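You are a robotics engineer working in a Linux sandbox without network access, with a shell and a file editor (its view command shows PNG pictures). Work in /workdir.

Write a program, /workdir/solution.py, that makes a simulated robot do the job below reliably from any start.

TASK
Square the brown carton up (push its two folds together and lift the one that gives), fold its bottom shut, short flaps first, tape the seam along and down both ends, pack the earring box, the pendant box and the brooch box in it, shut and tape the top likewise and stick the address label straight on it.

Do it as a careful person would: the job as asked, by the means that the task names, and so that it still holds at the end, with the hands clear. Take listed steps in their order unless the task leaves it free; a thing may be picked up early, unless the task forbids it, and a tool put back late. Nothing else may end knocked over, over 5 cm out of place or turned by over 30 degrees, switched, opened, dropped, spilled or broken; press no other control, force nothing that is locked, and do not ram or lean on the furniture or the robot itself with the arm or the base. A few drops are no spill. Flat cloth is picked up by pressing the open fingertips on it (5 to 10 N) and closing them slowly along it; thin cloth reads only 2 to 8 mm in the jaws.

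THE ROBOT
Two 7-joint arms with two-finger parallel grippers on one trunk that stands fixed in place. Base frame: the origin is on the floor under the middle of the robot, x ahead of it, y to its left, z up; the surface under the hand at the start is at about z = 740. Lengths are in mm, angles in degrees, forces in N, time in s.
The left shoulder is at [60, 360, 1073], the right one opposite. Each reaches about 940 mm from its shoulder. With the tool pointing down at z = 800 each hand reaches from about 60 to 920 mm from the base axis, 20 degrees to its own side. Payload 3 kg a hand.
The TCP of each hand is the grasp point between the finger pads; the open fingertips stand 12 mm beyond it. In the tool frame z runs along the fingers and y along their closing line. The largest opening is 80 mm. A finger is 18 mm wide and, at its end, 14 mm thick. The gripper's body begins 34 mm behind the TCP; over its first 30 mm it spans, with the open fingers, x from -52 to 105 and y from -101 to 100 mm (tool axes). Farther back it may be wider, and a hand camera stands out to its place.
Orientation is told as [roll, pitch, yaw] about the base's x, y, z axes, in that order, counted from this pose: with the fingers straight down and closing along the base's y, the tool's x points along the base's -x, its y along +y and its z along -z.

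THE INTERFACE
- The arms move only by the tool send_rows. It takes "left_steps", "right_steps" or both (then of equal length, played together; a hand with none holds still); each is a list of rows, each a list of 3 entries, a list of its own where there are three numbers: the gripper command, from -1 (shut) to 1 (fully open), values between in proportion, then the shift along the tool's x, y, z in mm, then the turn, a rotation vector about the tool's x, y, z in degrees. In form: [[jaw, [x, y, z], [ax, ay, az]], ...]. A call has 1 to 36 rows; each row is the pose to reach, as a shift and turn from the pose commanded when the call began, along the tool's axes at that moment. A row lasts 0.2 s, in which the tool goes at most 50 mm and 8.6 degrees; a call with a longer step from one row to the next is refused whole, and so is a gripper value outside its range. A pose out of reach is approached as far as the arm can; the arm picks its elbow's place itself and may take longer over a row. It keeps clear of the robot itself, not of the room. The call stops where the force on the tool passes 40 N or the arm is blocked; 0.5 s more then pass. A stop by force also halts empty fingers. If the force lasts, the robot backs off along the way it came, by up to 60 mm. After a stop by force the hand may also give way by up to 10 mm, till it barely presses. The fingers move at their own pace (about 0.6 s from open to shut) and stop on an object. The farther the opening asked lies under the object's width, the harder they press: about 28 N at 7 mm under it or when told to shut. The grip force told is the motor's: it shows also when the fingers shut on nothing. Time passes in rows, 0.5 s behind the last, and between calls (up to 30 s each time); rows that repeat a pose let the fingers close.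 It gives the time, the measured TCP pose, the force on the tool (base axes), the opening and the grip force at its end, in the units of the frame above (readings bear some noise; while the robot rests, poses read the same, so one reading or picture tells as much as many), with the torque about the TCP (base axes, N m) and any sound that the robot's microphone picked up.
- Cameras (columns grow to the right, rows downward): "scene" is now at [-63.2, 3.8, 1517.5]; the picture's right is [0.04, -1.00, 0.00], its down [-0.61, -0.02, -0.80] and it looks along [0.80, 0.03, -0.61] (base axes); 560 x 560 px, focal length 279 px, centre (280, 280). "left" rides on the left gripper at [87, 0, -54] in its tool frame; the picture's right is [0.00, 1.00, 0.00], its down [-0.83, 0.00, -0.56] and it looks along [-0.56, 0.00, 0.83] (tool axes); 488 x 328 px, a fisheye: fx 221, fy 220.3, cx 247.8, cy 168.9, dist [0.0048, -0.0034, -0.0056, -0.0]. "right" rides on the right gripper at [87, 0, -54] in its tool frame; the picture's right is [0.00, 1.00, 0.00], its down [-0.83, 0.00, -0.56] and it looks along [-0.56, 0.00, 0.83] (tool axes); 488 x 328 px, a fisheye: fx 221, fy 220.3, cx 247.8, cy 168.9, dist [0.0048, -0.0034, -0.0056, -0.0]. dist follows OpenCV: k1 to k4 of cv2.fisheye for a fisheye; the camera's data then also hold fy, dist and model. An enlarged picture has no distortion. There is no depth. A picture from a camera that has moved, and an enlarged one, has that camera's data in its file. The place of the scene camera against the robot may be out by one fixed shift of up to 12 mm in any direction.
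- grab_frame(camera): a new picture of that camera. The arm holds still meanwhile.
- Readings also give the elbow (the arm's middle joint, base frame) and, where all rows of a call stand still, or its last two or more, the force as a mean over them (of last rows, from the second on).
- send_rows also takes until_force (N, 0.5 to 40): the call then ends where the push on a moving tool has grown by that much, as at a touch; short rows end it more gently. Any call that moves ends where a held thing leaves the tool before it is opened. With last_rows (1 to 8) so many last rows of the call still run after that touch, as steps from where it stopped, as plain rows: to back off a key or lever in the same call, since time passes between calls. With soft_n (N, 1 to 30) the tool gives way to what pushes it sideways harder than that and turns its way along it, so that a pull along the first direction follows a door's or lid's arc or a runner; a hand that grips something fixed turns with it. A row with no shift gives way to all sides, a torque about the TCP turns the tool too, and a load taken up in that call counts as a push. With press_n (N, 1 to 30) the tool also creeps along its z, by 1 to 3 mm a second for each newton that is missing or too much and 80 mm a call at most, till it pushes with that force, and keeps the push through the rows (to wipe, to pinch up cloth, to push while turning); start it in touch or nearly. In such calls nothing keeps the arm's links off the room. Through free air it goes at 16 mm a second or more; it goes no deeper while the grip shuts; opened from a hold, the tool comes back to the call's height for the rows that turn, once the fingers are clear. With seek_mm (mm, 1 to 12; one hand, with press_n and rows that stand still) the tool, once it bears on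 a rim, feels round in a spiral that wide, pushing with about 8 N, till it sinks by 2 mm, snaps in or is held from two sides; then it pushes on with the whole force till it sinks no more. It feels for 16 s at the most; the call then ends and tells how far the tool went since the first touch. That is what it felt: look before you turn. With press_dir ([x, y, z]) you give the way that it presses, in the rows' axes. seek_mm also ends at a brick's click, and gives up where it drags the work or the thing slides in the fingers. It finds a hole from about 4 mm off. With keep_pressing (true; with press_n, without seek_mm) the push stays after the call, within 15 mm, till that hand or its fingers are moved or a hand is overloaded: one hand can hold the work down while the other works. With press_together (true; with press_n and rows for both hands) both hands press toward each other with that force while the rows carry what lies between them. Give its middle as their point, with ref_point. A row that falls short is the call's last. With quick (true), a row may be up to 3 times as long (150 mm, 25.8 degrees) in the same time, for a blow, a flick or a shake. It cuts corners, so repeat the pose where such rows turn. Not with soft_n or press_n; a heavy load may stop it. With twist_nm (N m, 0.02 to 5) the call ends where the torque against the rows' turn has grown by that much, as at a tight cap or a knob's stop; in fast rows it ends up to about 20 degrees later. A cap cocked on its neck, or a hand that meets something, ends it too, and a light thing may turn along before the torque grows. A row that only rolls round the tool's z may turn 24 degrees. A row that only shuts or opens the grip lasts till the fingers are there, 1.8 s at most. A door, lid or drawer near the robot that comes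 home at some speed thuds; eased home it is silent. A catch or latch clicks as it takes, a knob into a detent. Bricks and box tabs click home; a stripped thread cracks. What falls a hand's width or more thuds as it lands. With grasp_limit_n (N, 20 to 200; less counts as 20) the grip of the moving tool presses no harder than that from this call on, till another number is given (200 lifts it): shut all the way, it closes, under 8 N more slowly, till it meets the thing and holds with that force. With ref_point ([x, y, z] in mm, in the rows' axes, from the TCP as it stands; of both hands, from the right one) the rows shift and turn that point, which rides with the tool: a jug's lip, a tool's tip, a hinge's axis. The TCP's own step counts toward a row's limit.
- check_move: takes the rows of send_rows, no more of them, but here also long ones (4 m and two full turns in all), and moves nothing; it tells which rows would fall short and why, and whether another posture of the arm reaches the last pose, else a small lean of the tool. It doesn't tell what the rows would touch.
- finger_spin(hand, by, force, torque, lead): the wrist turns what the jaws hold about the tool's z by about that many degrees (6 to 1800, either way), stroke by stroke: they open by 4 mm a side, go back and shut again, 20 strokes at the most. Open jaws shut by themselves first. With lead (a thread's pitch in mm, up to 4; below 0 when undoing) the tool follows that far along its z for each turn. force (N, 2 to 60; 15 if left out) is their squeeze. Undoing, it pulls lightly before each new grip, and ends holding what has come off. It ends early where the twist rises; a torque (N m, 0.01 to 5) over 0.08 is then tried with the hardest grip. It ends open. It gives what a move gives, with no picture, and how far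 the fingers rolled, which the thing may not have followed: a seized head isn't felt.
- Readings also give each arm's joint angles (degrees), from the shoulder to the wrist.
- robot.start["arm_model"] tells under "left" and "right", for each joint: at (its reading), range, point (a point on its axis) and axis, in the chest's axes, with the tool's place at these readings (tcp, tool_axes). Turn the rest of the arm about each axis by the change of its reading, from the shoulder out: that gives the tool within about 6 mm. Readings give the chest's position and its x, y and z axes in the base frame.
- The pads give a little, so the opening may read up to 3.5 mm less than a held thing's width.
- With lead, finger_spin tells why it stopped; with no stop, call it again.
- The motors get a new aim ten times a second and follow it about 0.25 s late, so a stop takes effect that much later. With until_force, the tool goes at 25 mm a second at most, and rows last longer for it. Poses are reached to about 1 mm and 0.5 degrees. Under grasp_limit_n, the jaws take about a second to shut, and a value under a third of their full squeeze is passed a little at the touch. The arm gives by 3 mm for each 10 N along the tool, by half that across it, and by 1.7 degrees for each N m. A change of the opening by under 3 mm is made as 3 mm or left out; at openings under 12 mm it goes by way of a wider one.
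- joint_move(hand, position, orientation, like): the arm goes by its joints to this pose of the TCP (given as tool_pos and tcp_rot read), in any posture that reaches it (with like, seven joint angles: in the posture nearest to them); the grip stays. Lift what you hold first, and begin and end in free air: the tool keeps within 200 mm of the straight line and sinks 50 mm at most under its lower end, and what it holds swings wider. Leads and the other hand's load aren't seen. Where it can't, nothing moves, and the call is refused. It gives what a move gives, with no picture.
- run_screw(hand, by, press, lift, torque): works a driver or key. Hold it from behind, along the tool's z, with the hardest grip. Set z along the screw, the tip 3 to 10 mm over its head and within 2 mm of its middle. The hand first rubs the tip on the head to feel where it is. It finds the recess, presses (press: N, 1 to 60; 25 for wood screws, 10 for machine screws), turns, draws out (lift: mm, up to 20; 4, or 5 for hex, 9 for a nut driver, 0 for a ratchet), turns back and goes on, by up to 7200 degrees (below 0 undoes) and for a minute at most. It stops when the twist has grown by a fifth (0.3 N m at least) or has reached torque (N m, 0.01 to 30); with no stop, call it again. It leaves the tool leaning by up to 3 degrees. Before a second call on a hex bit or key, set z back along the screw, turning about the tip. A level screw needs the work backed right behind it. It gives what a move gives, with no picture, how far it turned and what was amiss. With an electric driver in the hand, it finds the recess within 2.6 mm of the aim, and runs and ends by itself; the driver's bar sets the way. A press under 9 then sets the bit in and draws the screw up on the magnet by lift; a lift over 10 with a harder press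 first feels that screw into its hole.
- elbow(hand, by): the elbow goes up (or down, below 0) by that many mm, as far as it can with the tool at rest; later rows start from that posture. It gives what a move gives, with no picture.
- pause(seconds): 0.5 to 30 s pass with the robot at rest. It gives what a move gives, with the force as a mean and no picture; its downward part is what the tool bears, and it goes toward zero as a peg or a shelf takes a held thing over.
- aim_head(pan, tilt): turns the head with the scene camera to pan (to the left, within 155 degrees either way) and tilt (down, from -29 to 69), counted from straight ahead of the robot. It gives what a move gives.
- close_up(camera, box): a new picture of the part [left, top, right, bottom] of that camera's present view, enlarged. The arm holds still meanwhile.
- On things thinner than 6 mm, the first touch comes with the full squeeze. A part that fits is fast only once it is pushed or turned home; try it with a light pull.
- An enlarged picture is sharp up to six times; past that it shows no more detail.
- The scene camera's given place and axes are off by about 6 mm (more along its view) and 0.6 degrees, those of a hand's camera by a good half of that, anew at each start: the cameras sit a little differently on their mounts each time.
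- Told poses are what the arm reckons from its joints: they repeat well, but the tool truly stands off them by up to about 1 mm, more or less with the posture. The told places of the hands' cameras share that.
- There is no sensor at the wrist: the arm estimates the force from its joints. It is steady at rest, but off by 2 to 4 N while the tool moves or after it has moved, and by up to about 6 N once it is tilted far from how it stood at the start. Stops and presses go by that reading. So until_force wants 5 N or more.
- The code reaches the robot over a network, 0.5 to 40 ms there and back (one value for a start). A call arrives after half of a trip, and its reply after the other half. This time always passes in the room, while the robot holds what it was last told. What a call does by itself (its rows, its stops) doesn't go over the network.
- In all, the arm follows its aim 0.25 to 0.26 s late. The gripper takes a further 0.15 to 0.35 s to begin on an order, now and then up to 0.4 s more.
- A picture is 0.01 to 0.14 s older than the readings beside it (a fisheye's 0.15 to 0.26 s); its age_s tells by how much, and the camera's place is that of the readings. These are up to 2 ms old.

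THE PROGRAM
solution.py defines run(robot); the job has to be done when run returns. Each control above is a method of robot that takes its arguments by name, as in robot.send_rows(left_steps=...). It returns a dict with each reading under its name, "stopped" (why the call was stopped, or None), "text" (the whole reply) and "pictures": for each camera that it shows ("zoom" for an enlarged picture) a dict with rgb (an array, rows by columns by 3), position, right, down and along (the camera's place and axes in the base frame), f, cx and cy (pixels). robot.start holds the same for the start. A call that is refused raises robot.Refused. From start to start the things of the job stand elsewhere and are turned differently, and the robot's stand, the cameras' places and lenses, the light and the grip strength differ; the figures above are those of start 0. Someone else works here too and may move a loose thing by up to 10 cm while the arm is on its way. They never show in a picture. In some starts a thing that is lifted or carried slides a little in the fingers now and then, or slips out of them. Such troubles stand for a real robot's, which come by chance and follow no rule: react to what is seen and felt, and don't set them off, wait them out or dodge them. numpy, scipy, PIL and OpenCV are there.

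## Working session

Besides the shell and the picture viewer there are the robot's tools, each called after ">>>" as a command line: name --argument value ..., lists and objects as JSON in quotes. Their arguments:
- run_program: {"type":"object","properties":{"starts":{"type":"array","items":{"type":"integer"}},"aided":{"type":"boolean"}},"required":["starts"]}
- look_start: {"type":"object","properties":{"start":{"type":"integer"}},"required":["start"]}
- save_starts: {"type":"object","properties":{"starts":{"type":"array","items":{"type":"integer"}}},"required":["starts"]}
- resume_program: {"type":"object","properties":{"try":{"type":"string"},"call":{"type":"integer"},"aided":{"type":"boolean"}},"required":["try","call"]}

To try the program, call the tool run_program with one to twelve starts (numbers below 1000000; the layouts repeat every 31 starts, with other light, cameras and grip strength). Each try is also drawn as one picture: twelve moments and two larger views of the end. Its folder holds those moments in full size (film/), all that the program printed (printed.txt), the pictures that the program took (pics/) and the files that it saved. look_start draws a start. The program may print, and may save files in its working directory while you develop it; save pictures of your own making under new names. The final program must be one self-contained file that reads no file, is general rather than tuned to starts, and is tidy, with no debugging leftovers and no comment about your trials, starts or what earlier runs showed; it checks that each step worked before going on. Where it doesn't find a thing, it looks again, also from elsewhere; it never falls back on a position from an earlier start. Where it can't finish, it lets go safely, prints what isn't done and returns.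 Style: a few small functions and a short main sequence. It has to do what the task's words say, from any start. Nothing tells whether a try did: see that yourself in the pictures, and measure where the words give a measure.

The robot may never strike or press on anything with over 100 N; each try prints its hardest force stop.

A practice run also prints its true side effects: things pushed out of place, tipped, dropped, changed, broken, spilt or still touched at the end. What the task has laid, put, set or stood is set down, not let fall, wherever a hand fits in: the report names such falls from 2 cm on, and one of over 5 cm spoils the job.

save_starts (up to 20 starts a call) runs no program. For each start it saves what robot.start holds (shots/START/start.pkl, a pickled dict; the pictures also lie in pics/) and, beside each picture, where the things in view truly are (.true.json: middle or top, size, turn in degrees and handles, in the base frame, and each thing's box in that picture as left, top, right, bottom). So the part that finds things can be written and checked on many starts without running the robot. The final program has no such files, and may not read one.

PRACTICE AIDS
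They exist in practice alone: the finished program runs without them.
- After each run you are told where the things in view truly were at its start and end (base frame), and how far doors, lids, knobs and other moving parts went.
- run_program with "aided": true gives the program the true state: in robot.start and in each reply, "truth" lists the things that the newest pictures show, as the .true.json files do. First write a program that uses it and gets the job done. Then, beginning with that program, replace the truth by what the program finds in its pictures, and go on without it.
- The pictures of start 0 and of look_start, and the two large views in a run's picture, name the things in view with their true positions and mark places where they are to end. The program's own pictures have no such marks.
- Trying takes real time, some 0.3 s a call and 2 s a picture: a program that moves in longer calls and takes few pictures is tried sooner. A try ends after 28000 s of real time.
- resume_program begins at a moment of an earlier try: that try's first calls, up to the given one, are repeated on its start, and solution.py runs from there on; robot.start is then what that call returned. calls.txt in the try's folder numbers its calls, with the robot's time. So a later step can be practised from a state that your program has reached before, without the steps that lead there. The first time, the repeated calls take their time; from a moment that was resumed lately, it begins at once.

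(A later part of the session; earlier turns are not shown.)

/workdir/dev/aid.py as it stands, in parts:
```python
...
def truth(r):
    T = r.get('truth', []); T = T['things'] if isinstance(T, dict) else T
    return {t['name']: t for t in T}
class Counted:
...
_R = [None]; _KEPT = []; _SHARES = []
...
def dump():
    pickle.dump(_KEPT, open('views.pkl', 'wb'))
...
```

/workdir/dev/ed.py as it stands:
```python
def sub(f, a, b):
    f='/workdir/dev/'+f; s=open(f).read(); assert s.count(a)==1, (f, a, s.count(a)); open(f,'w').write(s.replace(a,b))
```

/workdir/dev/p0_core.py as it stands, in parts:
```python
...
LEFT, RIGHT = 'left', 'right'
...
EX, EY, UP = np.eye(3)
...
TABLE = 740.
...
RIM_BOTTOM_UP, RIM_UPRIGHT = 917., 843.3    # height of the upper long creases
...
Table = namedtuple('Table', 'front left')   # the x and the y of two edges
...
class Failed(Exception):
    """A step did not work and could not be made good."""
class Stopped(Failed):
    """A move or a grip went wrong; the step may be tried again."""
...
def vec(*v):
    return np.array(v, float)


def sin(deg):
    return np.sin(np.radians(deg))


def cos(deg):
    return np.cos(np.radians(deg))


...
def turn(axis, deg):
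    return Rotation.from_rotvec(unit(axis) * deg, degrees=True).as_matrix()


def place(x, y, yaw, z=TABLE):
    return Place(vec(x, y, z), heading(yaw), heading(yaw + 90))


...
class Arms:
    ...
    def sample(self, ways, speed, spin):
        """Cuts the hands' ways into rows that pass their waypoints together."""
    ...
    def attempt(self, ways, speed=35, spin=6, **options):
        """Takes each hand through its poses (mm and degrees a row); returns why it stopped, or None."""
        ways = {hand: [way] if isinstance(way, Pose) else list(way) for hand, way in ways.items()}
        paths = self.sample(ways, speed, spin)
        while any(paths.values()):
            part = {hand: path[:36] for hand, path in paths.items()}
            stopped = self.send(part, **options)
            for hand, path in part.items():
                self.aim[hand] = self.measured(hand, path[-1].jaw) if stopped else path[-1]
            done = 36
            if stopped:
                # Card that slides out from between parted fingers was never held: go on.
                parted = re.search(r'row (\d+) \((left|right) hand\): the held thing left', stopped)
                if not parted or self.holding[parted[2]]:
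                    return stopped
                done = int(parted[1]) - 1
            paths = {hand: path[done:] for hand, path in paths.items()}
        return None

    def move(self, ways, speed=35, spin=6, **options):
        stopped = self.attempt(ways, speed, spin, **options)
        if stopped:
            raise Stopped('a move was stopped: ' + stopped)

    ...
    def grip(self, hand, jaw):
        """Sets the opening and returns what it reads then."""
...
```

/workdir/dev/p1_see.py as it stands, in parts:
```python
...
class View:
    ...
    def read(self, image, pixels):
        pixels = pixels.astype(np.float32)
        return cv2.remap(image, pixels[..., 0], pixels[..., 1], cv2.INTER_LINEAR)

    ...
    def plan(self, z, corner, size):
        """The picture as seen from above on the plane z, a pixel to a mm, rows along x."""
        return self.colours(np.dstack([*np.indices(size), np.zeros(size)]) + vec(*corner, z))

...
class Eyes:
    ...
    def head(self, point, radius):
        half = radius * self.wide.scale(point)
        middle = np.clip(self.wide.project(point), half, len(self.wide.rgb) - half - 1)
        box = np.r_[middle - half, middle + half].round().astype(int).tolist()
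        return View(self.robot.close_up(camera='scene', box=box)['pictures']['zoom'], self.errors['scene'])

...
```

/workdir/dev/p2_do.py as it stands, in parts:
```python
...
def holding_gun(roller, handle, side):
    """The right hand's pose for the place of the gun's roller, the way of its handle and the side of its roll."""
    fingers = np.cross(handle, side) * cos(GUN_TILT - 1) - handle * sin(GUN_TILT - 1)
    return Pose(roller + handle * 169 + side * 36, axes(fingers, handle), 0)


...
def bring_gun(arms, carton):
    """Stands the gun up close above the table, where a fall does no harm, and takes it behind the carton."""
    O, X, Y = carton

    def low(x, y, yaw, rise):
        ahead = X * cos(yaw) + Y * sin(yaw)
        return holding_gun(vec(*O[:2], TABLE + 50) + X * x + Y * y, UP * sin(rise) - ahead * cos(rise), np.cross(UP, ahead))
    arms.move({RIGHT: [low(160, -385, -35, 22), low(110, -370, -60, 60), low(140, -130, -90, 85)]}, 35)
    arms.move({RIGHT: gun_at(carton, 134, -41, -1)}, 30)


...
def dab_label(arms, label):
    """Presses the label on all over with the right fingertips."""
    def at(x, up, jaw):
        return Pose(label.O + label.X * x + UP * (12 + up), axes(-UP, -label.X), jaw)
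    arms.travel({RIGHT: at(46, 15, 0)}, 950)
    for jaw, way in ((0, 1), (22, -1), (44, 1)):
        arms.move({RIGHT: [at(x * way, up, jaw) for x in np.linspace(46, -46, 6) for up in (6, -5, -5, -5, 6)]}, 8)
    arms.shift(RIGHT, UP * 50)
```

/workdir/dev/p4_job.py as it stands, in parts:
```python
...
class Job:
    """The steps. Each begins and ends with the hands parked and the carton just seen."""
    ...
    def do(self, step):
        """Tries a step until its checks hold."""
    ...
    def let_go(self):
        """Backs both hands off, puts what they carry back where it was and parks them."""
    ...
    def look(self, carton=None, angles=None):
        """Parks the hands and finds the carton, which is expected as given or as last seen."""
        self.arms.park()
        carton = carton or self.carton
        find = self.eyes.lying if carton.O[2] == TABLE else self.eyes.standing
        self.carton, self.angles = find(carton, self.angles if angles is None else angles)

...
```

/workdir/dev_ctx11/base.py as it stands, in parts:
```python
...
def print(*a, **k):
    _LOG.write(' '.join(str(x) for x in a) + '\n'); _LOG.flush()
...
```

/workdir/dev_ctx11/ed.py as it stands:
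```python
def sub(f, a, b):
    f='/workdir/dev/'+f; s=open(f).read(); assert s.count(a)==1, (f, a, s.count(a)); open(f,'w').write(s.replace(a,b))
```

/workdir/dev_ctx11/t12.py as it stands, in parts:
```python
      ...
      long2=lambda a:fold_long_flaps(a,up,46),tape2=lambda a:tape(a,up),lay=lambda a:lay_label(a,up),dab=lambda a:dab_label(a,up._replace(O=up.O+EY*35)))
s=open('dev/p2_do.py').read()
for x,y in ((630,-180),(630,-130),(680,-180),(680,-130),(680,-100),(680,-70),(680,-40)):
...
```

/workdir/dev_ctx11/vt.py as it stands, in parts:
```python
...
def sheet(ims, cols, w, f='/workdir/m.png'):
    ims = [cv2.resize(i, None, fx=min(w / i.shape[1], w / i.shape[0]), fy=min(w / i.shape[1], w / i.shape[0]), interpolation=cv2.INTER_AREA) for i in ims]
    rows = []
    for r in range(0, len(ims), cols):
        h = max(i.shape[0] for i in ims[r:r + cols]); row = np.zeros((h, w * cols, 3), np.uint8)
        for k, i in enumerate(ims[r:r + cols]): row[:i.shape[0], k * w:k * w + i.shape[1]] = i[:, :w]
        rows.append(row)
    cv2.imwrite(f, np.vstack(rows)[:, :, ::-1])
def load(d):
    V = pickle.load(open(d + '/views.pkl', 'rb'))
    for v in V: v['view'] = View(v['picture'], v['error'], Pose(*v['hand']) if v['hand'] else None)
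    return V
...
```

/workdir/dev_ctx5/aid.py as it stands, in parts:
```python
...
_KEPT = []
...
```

```bash
cd /workdir; grep -l -r "broke the call" runs/*/log.txt runs/*/printed.txt runs/*/calls.txt 2>/dev/null; grep -n -B1 -A2 "broke" runs/079_start139/calls.txt | cut -c1-400; sed -n 455,463p runs/079_start139/calls.txt | cut -c1-260; grep -h -o "STOP .*" runs/0[5-8]*/log.txt | sed -E 's/row [0-9]+/row N/; s/(left|right) hand/H/; s/[0-9]+(\.[0-9]+)?/N/g' | cut -c1-110 | sort | uniq -c | sort -rn | head -20
```

```text
runs/060_start45/log.txt
runs/061_start100/log.txt
runs/061_start122/log.txt
runs/072_start117/log.txt
runs/079_start139/log.txt
runs/060_start45/printed.txt
455 957.6 s send_rows
456 959.3 s send_rows
457 962.6 s send_rows
458 964.3 s send_rows
459 970.9 s pause
460 970.9 s close_up
461 972.6 s send_rows
462 974.5 s send_rows
463 976.2 s send_rows
     22 STOP stopped in row N (H): the held thing left the tool; the commanded pose is now the measured one
     22 STOP stopped in row N (H): the force on the tool passed its limit at N N (the readings are from after the stop
     10 STOP H out of reach, approached as far as the arm can: row N (row N: the arm is stretched; short by N mm and N
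      9 STOP H out of reach, approached as far as the arm can: row N (row N: joint N, N at its end (N is at the should
      8 STOP stopped in row N (H): the force on the tool changed by as much as was asked; the commanded pose now lies 
      7 STOP H out of reach, approached as far as the arm can: row N (row N: the arm would meet the robot's body; shor
      5 STOP stopped in row N (H): the arm was blocked (hand on something outside); the commanded pose is now the meas
      4 STOP the controller broke the call off; the robot may have moved
      1 STOP H out of reach, approached as far as the arm can: row N (row N: joint N at its end (N is at the shoulder)
```

```bash
cd /workdir; python3 dev/t26.py runs/079_start116 2>&1 | tail; cat dev/t26.py
```

```text
079_start116 12
exec(open('/workdir/dev/vt.py').read())
from multiprocessing import Pool
def one(d):
    cv2.setNumThreads(1)
    out=[]; seen=set(); n=0
    V=pickle.load(open(d+'/views.pkl','rb')); L=open(d+'/log.txt').read()
    table=Table(*map(int,re.search(r'front=(\d+), left=(\d+)',L).groups())); feeder=np.empty((0,5,3))
    for v in V:
        pose=v['hand']; lab=[t for t in v['told'] if t[0]=='address label' and t[1][1]>-60 and t[1][0]>730]
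        isbox=(v['camera']=='scene' and any(t[0] in BOXES for t in v['told'])) or (pose and abs(pose[0][2]-1060)<5)
        if not(lab or isbox): continue
        e=fake(View(v['picture'], v['error'], Pose(*pose) if pose else None)); e.table=table; e.feeder=feeder; SH.clear()
        if lab:
            t=v['truth'].get('address label')
            try:
                p=e.label(); feeder=e.feeder; sh=sorted(shares())[::-1]
                if t:
                    err=np.r_[p.O[:2]-t['centre'][:2],wrap(bearing(p.X)-t['yaw']-90,180)]
                    if abs(err).max()>4.5 or sh[0]<.78: out.append(f"#{v['n']} label {err} {sh}")
            except Failed: out.append(f"#{v['n']} label NONE {shares()}")
            continue
        T={name:true_box(v,name) for name in BOXES if name in v['truth'] and v['truth'][name]['centre'][2]<758}
        key=(v['camera'],*[tuple(np.round(a[:2]/10)) for a in T.values()],round(v['truth'].get('brown carton',{'centre':[0,0,0]})['centre'][2]/20))
        if key in seen: continue
        seen.add(key); n+=1
        names=list(BOXES)[min([list(BOXES).index(k) for k in T]+[2]):] if 'earring box' in v['truth'] else list(BOXES)
        F=e.pale_things(e.head(),{k:box_form(k) for k in names},TABLE+30,52,range(0,180,6))
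        for name in names:
            if name in T and name not in F: out.append(f"#{v['n']}{v['camera'][0]} {name} MISSED {T[name]}")
            elif name in F and name not in T: out.append(f"#{v['n']}{v['camera'][0]} {name} notruth {F[name]}")
            elif name in F and (np.hypot(*(F[name]-T[name])[:2])>6 or abs(wrap(F[name][2]-T[name][2],90 if 'ear' in name else 180))>3): out.append(f"#{v['n']}{v['camera'][0]} {name} WRONG {F[name]} {T[name]}")
    return d[5:],n,out
if __name__=='__main__':
    ds=sys.argv[1:] or [d for d in sorted(glob.glob('runs/06[01]_*')+glob.glob('runs/07[29]_*')) if os.path.exists(d+'/views.pkl')]
    for d,n,out in Pool(2).imap(one,ds): print(d,n,*out,sep='\n    ' if len(out)>1 else ' ',flush=True)
```

```bash
cd /workdir; cat > dev/t31.py <<'EOF'
exec(open('/workdir/dev/vt.py').read())
ims=[]
for d in sys.argv[1:]:
    V=load(d); k=max(i for i,v in enumerate(V) if v.get('tag')=='dropped')
    for v in [v for v in V[k+1:] if v['camera']=='right'][:2]:
        im=v['view'].plan(800,vec(480,-800),(540,650)).astype(np.uint8)[::-1,::-1].copy()
        cv2.putText(im,d[-8:]+' '+str(v['view'].eye[:2].astype(int)),(10,30),0,1,(255,255,255),2); ims.append(im)
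sheet(ims,4,300)
EOF
python3 dev/t31.py runs/080_*
```

```text
(no output)
```

View /workdir/m.png

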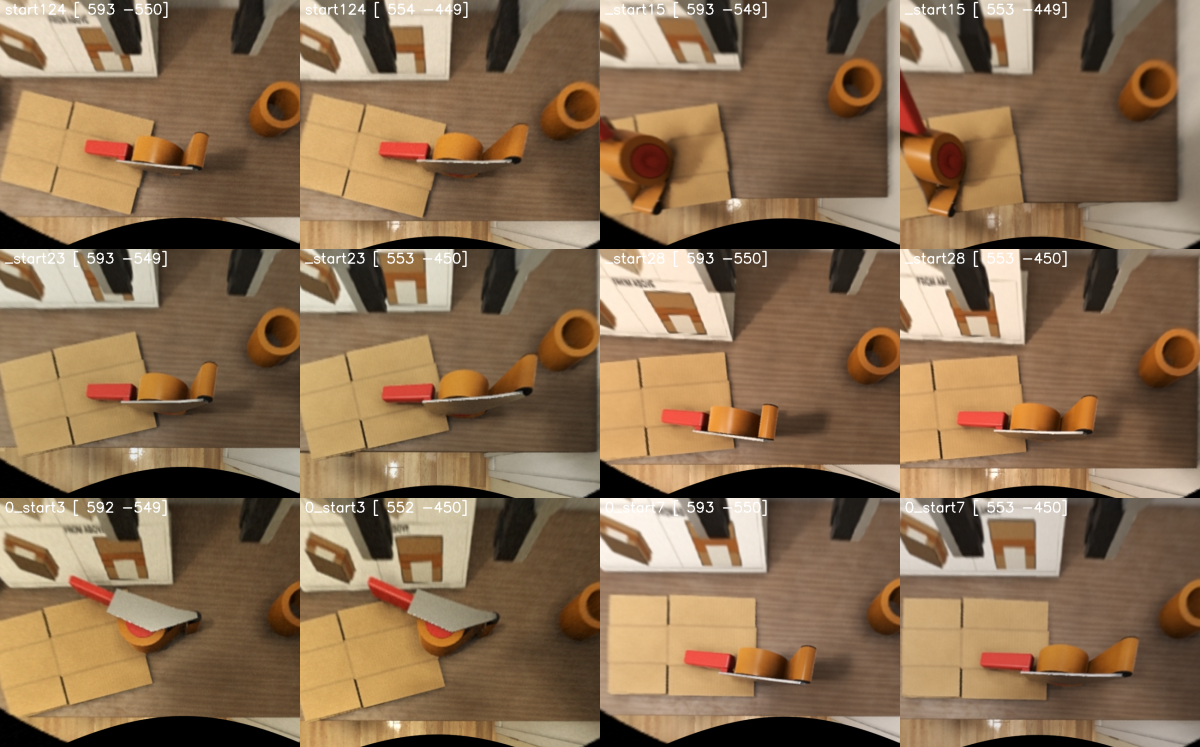

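```bash
cd /workdir; cat dev/e32.py; grep -E "^== |table|calibrated" runs/079_start120/log.txt | cut -c1-160 | head -16;  grep -E "^== .*tape|table" runs/079_start1{19,25,29,36}/log.txt | cut -c1-160
```

```text
def setup(robot):
    _R[0] = r = Counted(robot)
    r.start = {**robot.pause(seconds=.5), 'pictures': robot.grab_frame(camera='scene')['pictures']}
    job = Job(r); arms, eyes = job.arms, job.eyes
    for e, v in zip(eyes.errors.values(), ([-8.9, -1.5, -3.5, 0.3, -0.0, -0.1], [0.8, -1.2, -1.3, 0.1, -0.1, -0.3], [0.8, -1.2, 1.9, 0.3, 0.0, 0.1])): e[:] = v
    job.carton = place(632, -174, -5, RIM_BOTTOM_UP); job.angles = [45, 90, 44, 90]
    return job, arms, eyes, r
def run(robot):
    job, arms, eyes, r = setup(robot)
    def seam(arms, carton):
        gun = partial(gun_at, carton); T = -10
        arms.move({RIGHT: [gun(60, 20, 0, -200), gun(134, 0, T, -110), gun(134, -42, T)]}, 25)
        def rep(*at):
            arms.attempt({RIGHT: [gun(*at)] * 4}, 4)
            g = truth(r.last)['red tape gun']
            print(at, arms.force(RIGHT), np.round(vec(*arms.now['right_ft_torque']) * 100), arms.width(RIGHT), g['centre'], g['tilt'], [l for l in arms.now['text'].split('\n') if 'heard' in l])
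        for x in range(132, 95, -3): rep(x, -42, T)
        for z in range(-36, -5, 6): rep(106, z, T)
        raise Failed
    globals()['tape_seam'] = seam
    try: job.tape()
    except Failed: pass
    finally: dump()
== #0 look_round t=0 21:50:25
   calibrated True 0.86 [-4.1, 4.9, -3.8, -0.3, 0.3, 0.1] [0.3, 4.0, -3.3, -0.0, -0.1, 0.1] [-3.3, 2.4, -4.0, 0.3, -0.2, -0.2]
   table Table(front=535, left=310) [ 625. -176.  740.]
== #30 bring_near t=56 21:51:45
== #112 open_up t=154 21:53:27
== #122 square_up t=187 21:54:01
== #141 stand t=227 21:54:33
== #151 shut_short_flaps t=256 21:55:03
== #159 turn_seam_ahead t=282 21:55:27
== #167 shut_long_flaps t=309 21:55:48
== #174 tape t=331 21:56:05
== #217 turn_upright t=451 21:58:32
== #234 open_wide t=493 21:59:20
== #240 ('earring box',) t=514 21:59:38
== #266 ('pendant box',) t=583 22:00:52
== #283 ('brooch box',) t=621 22:01:37
runs/079_start119/log.txt:   table Table(front=535, left=311) [ 625. -176.  740.]
runs/079_start119/log.txt:== #221 tape t=413 21:57:00
runs/079_start119/log.txt:== #374 tape t=832 22:05:02
runs/079_start125/log.txt:   table Table(front=583, left=361) [ 673.  -114.6  740. ]
runs/079_start125/log.txt:== #195 tape t=390 21:56:57
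runs/079_start125/log.txt:== #348 tape t=813 22:05:22
runs/079_start129/log.txt:   table Table(front=536, left=211) [ 626.  -175.2  740. ]
runs/079_start129/log.txt:== #239 tape t=402 21:56:39
runs/079_start129/log.txt:== #394 tape t=839 22:05:23
runs/079_start136/log.txt:   table Table(front=583, left=360) [ 673.  -119.8  740. ]
runs/079_start136/log.txt:== #225 tape t=354 21:56:40
runs/079_start136/log.txt:== #378 tape t=777 22:04:55
```

```bash
cd /workdir; python3 - <<'EOF'
exec(open('dev/ed.py').read())
sub('dev/p2_do.py', '''    """Stands the gun up close above the table, where a fall does no harm, and takes it behind the carton."""
    O, X, Y = carton

    def low(x, y, yaw, rise):
        ahead = X * cos(yaw) + Y * sin(yaw)
        return holding_gun(vec(*O[:2], TABLE + 50) + X * x + Y * y, UP * sin(rise) - ahead * cos(rise), np.cross(UP, ahead))
    arms.move({RIGHT: [low(160, -385, -35, 22), low(110, -370, -60, 60), low(140, -130, -90, 85)]}, 35)
''', '''    """Takes the gun behind the carton, low and with its weight over the roller: if it fell, it would fall flat."""
    O, X, Y = carton

    def low(x, y, yaw, rise, lean=20):
        Q = np.c_[X, Y, UP] @ turn(UP, yaw) @ turn(EY, rise) @ turn(UP, lean)
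        return holding_gun(vec(*O[:2], TABLE + 50) + X * x + Y * y, -Q[:, 0], Q[:, 1])
    arms.move({RIGHT: [low(160, -385, -45, 22), low(120, -370, -60, 55), low(150, -260, -80, 68), low(145, -130, -90, 80, 5)]})
''')
EOF
cat > dev/e42.py <<'EOF'

def setup(robot):
    _R[0] = r = Counted(robot)
    r.start = {**robot.pause(seconds=.5), 'pictures': robot.grab_frame(camera='scene')['pictures']}
    job = Job(r); arms, eyes = job.arms, job.eyes
    for e, v in zip(eyes.errors.values(), ([-4.1, 4.9, -3.8, -0.3, 0.3, 0.1], [0.3, 4.0, -3.3, -0.0, -0.1, 0.1], [-3.3, 2.4, -4.0, 0.3, -0.2, -0.2])): e[:] = v
    eyes.table = Table(535, 310)
    job.carton = place(635, -176, -5, RIM_BOTTOM_UP); job.angles = [45, 90, 44, 90]
    job.look()
    return job, arms, eyes, r
def run(robot):
    job, arms, eyes, r = setup(robot)
    _bring = bring_gun; drops = list(DROPS)
    def bring(arms, carton):
        if not drops: raise Failed('done')
        got = []
        mv = arms.move; arms.move = lambda ways, *a, **k: got.extend([ways[RIGHT]] if isinstance(ways[RIGHT], Pose) else ways[RIGHT])
        _bring(arms, carton); arms.move = mv
        path = arms.sample({RIGHT: got}, 35, 6)[RIGHT]; n = int(drops.pop(0) * len(path))
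        arms.move({RIGHT: path[:n]}, 35.1, 6.1); at = arms.aim[RIGHT].p
        arms.grip(RIGHT, 40); job.let_go()
        eyes.head(vec(740, -300, TABLE), 400); _KEPT[-1]['tag'] = 'dropped'
        t = truth(r.last).get('red tape gun')
        print('DROP', n, len(path), at, np.sum(np.linalg.norm(np.diff([p.p for p in path[:n]], axis=0), axis=1)).round(), t and (t['centre'], t['yaw'], t.get('tilt')))
        raise Stopped('dropped')
    globals()['bring_gun'] = bring
    try: job.do(job.tape)
    except Failed as e: print(e)
    finally: dump()
EOF
echo "DROPS=[.4,.5,.6,.7,.8]" > dev/cfg.py; ./mp.sh cfg.py e42.py
```

```text
Traceback (most recent call last):
  File "<stdin>", line 2, in <module>
  File "<string>", line 2, in sub
FileNotFoundError: [Errno 2] No such file or directory: '/workdir/dev/dev/p2_do.py'
```

>>> resume_program --try "079_start120" --call 174 --aided true

```text
start 120: the program ran to its end; ended at 562 s after 133 calls; force stops 0; side effects: none; picture: runs/081_start120/film.png
truly, at the start (base frame, mm): brown carton middle [690.0, -201.0, 742.0], turned -103.0 degrees; earring box middle [601.0, 147.0, 755.0], turned -131.0 degrees; brown carton inside top [646.0, -191.0, 818.0], turned -103.0 degrees; pendant box middle [709.0, 145.0, 754.0], turned 38.0 degrees; brooch box middle [700.0, 30.0, 756.0], turned -31.0 degrees; address label middle [852.0, 137.0, 815.0], turned -72.0 degrees; brown carton back bottom flap middle [570.0, -327.0, 751.0], turned to 0.0 degrees (shut 90.0, open 0.0); brown carton back wall middle [656.0, -347.0, 751.0], turned to 178.0 degrees (shut 90.0, open 0.0); brown carton front bottom flap middle [603.0, -181.0, 742.0], turned to 0.0 degrees (shut 90.0, open 0.0); brown carton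 left bottom flap middle [615.0, -148.0, 748.0], turned to 0.0 degrees (shut 90.0, open 0.0); brown carton left wall middle [698.0, -167.0, 748.0], turned to 2.0 degrees (shut 90.0, open 0.0); brown carton back top flap middle [743.0, -367.0, 751.0], turned to 0.0 degrees (shut 90.0, open 0.0); brown carton front top flap middle [776.0, -221.0, 742.0], turned to 0.0 degrees (shut 90.0, open 0.0); brown carton left top flap middle [780.0, -186.0, 748.0], turned to 0.0 degrees (shut 90.0, open 0.0); label feeder middle [877.0, 145.0, 777.0], turned -72.0 degrees; carton leaflet middle [985.0, -178.0, 873.0], turned -85.0 degrees
truly, at the end (base frame, mm): brown carton middle [647.0, -82.0, 866.0], turned 174.0 degrees; earring box middle [601.0, 147.0, 755.0], turned -131.0 degrees; brown carton inside top [639.0, -158.0, 911.0], turned 174.0 degrees; pendant box middle [675.0, 204.0, 754.0], turned 42.0 degrees; brooch box middle [586.0, 261.0, 756.0], turned -180.0 degrees; address label middle [852.0, 137.0, 815.0], turned -72.0 degrees; brown carton back bottom flap middle [628.0, -204.0, 940.0], turned to 53.0 degrees (shut 90.0, open 0.0); brown carton left bottom flap middle [709.0, -164.0, 913.0], turned to 89.8 degrees (shut 90.0, open 0.0); brown carton back wall middle [625.0, -234.0, 866.0], turned to 92.6 degrees (shut 90.0, open 0.0); red tape gun middle [777.0, -362.0, 768.0], turned -37.0 degrees; brown carton left wall middle [747.0, -170.0, 866.0], turned to 87.4 degrees (shut 90.0, open 0.0); brown carton front bottom flap middle [644.0, -112.0, 940.0], turned to 53.1 degrees (shut 90.0, open 0.0); brown carton back top flap middle [625.0, -234.0, 778.0], turned to 0.3 degrees (shut 90.0, open 0.0); brown carton left top flap middle [747.0, -170.0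, 782.0], turned to 0.0 degrees (shut 90.0, open 0.0); brown carton right bottom flap middle [563.0, -152.0, 913.0], turned to 89.7 degrees (shut 90.0, open 0.0); carton leaflet middle [985.0, -178.0, 873.0], turned -85.0 degrees
truly, parts that move: brown carton back bottom flap turns from 90 (shut) to 0 (open) degrees: 0 at the start, 0 to 90.3 on the way, 53 at the end; brown carton back wall turns from 90 (shut) to 0 (open) degrees: 178 at the start, 45 to 178 on the way, 92.6 at the end; brown carton front bottom flap turns from 90 (shut) to 0 (open) degrees: 0 at the start, 0 to 90.3 on the way, 53.1 at the end; brown carton left bottom flap turns from 90 (shut) to 0 (open) degrees: 0 at the start, 0 to 166 on the way, 89.8 at the end; brown carton left wall turns from 90 (shut) to 0 (open) degrees: 2 at the start, 2 to 135 on the way, 87.4 at the end; brown carton back top flap turns from 90 (shut) to 0 (open) degrees: 0 at the start, -1.2 to 1.5 on the way, 0.3 at the end; brown carton front top flap turns from 90 (shut) to 0 (open) degrees: 0 at the start, 0 to 1.3 on the way, 1.2 at the end; brown carton left top flap turns from 90 (shut) to 0 (open) degrees: 0 at the start, 0 to 0 on the way, 0 at the end
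DROP 12 30 [ 685.3 -452.   894.8] 232.0 ([662.0, -448.0, 769.0], -59.0, 0)
DROP 13 27 [ 697.4 -450.1  936.4] 154.0 ([777.0, -362.0, 768.0], -37.0, 178)
the tape gun is not to be seen
```

```bash
cd /workdir; python3 - <<'EOF'
exec(open('dev/ed.py').read())
sub('p2_do.py', '''    """Stands the gun up close above the table, where a fall does no harm, and takes it behind the carton."""
    O, X, Y = carton

    def low(x, y, yaw, rise):
        ahead = X * cos(yaw) + Y * sin(yaw)
        return holding_gun(vec(*O[:2], TABLE + 50) + X * x + Y * y, UP * sin(rise) - ahead * cos(rise), np.cross(UP, ahead))
    arms.move({RIGHT: [low(160, -385, -35, 22), low(110, -370, -60, 60), low(140, -130, -90, 85)]}, 35)
''', '''    """Takes the gun behind the carton, low and with its weight over the roller: if it fell, it would fall flat."""
    O, X, Y = carton

    def low(x, y, yaw, rise, lean=20):
        Q = np.c_[X, Y, UP] @ turn(UP, yaw) @ turn(EY, rise) @ turn(UP, lean)
        return holding_gun(vec(*O[:2], TABLE + 50) + X * x + Y * y, -Q[:, 0], Q[:, 1])
    arms.move({RIGHT: [low(160, -385, -45, 22), low(120, -370, -60, 55), low(150, -260, -80, 68), low(145, -130, -90, 80, 5)]})
''')
EOF
./mp.sh cfg.py e42.py; grep -c "def low(x, y, yaw, rise, lean" solution.py
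```

```text
1
```

>>> resume_program --try "079_start120" --call 174 --aided true

```text
start 120: the program ran to its end; ended at 579 s after 151 calls; force stops 0; side effects: none; picture: runs/082_start120/film.png
truly, at the start (base frame, mm): brown carton middle [690.0, -201.0, 742.0], turned -103.0 degrees; earring box middle [601.0, 147.0, 755.0], turned -131.0 degrees; brown carton inside top [646.0, -191.0, 818.0], turned -103.0 degrees; pendant box middle [709.0, 145.0, 754.0], turned 38.0 degrees; brooch box middle [700.0, 30.0, 756.0], turned -31.0 degrees; address label middle [852.0, 137.0, 815.0], turned -72.0 degrees; brown carton back bottom flap middle [570.0, -327.0, 751.0], turned to 0.0 degrees (shut 90.0, open 0.0); brown carton back wall middle [656.0, -347.0, 751.0], turned to 178.0 degrees (shut 90.0, open 0.0); brown carton front bottom flap middle [603.0, -181.0, 742.0], turned to 0.0 degrees (shut 90.0, open 0.0); brown carton left bottom flap middle [615.0, -148.0, 748.0], turned to 0.0 degrees (shut 90.0, open 0.0); brown carton left wall middle [698.0, -167.0, 748.0], turned to 2.0 degrees (shut 90.0, open 0.0); brown carton back top flap middle [743.0, -367.0, 751.0], turned to 0.0 degrees (shut 90.0, open 0.0); brown carton front top flap middle [776.0, -221.0, 742.0], turned to 0.0 degrees (shut 90.0, open 0.0); brown carton left top flap middle [780.0, -186.0, 748.0], turned to 0.0 degrees (shut 90.0, open 0.0); label feeder middle [877.0, 145.0, 777.0], turned -72.0 degrees; carton leaflet middle [985.0, -178.0, 873.0], turned -85.0 degrees
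truly, at the end (base frame, mm): brown carton middle [644.0, -90.0, 866.0], turned 175.0 degrees; earring box middle [601.0, 147.0, 755.0], turned -131.0 degrees; brown carton inside top [637.0, -166.0, 911.0], turned 175.0 degrees; pendant box middle [675.0, 204.0, 754.0], turned 42.0 degrees; brooch box middle [586.0, 261.0, 756.0], turned -180.0 degrees; address label middle [852.0, 137.0, 815.0], turned -72.0 degrees; brown carton back bottom flap middle [626.0, -211.0, 940.0], turned to 53.3 degrees (shut 90.0, open 0.0); brown carton left bottom flap middle [707.0, -171.0, 914.0], turned to 89.4 degrees (shut 90.0, open 0.0); brown carton back wall middle [623.0, -242.0, 866.0], turned to 92.6 degrees (shut 90.0, open 0.0); brown carton left wall middle [745.0, -176.0, 866.0], turned to 87.4 degrees (shut 90.0, open 0.0); red tape gun middle [661.0, -343.0, 767.0], turned 23.0 degrees; brown carton front bottom flap middle [641.0, -120.0, 940.0], turned to 53.2 degrees (shut 90.0, open 0.0); brown carton back top flap middle [623.0, -242.0, 778.0], turned to 0.4 degrees (shut 90.0, open 0.0); brown carton left top flap middle [745.0, -176.0, 782.0], turned to 0.7 degrees (shut 90.0, open 0.0); brown carton right bottom flap middle [560.0, -160.0, 914.0], turned to 89.4 degrees (shut 90.0, open 0.0); carton leaflet middle [985.0, -178.0, 873.0], turned -85.0 degrees
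truly, parts that move: brown carton back bottom flap turns from 90 (shut) to 0 (open) degrees: 0 at the start, 0 to 90.3 on the way, 53.3 at the end; brown carton back wall turns from 90 (shut) to 0 (open) degrees: 178 at the start, 92.6 to 178 on the way, 92.6 at the end; brown carton front bottom flap turns from 90 (shut) to 0 (open) degrees: 0 at the start, 0 to 90.3 on the way, 53.2 at the end; brown carton left bottom flap turns from 90 (shut) to 0 (open) degrees: 0 at the start, 0 to 90.1 on the way, 89.4 at the end; brown carton left wall turns from 90 (shut) to 0 (open) degrees: 2 at the start, 2 to 87.4 on the way, 87.4 at the end; brown carton back top flap turns from 90 (shut) to 0 (open) degrees: 0 at the start, 0 to 1.4 on the way, 0.4 at the end; brown carton front top flap turns from 90 (shut) to 0 (open) degrees: 0 at the start, 0 to 1.6 on the way, 1.6 at the end; brown carton left top flap turns from 90 (shut) to 0 (open) degrees: 0 at the start, 0 to 0.7 on the way, 0.7 at the end
DROP 10 27 [ 648.4 -470.   892.1] 209.0 ([618.0, -488.0, 769.0], -23.0, 0)
DROP 12 24 [ 687.4 -435.2  937.6] 196.0 ([628.0, -444.0, 769.0], -13.0, 0)
DROP 15 25 [ 716.1 -395.9  945. ] 238.0 ([640.0, -357.0, 769.0], -28.0, 0)
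DROP 16 24 [ 741.9 -357.5  950.7] 312.0 ([661.0, -343.0, 767.0], 23.0, 175)
the tape gun is not to be seen
```

```bash
cd /workdir; python3 - <<'EOF'
exec(open('dev/ed.py').read())
sub('p2_do.py', '''    for jaw, way in ((0, 1), (22, -1), (44, 1)):
''', '''    for jaw, way in ((0, 1), (22, -1), (44, 1)):
        arms.grip(RIGHT, jaw)
''')
EOF
./mp.sh; mkdir -p dev_ctx12; cp dev/p*.py dev/aid.py dev_ctx12/
```

```text
(no output)
```

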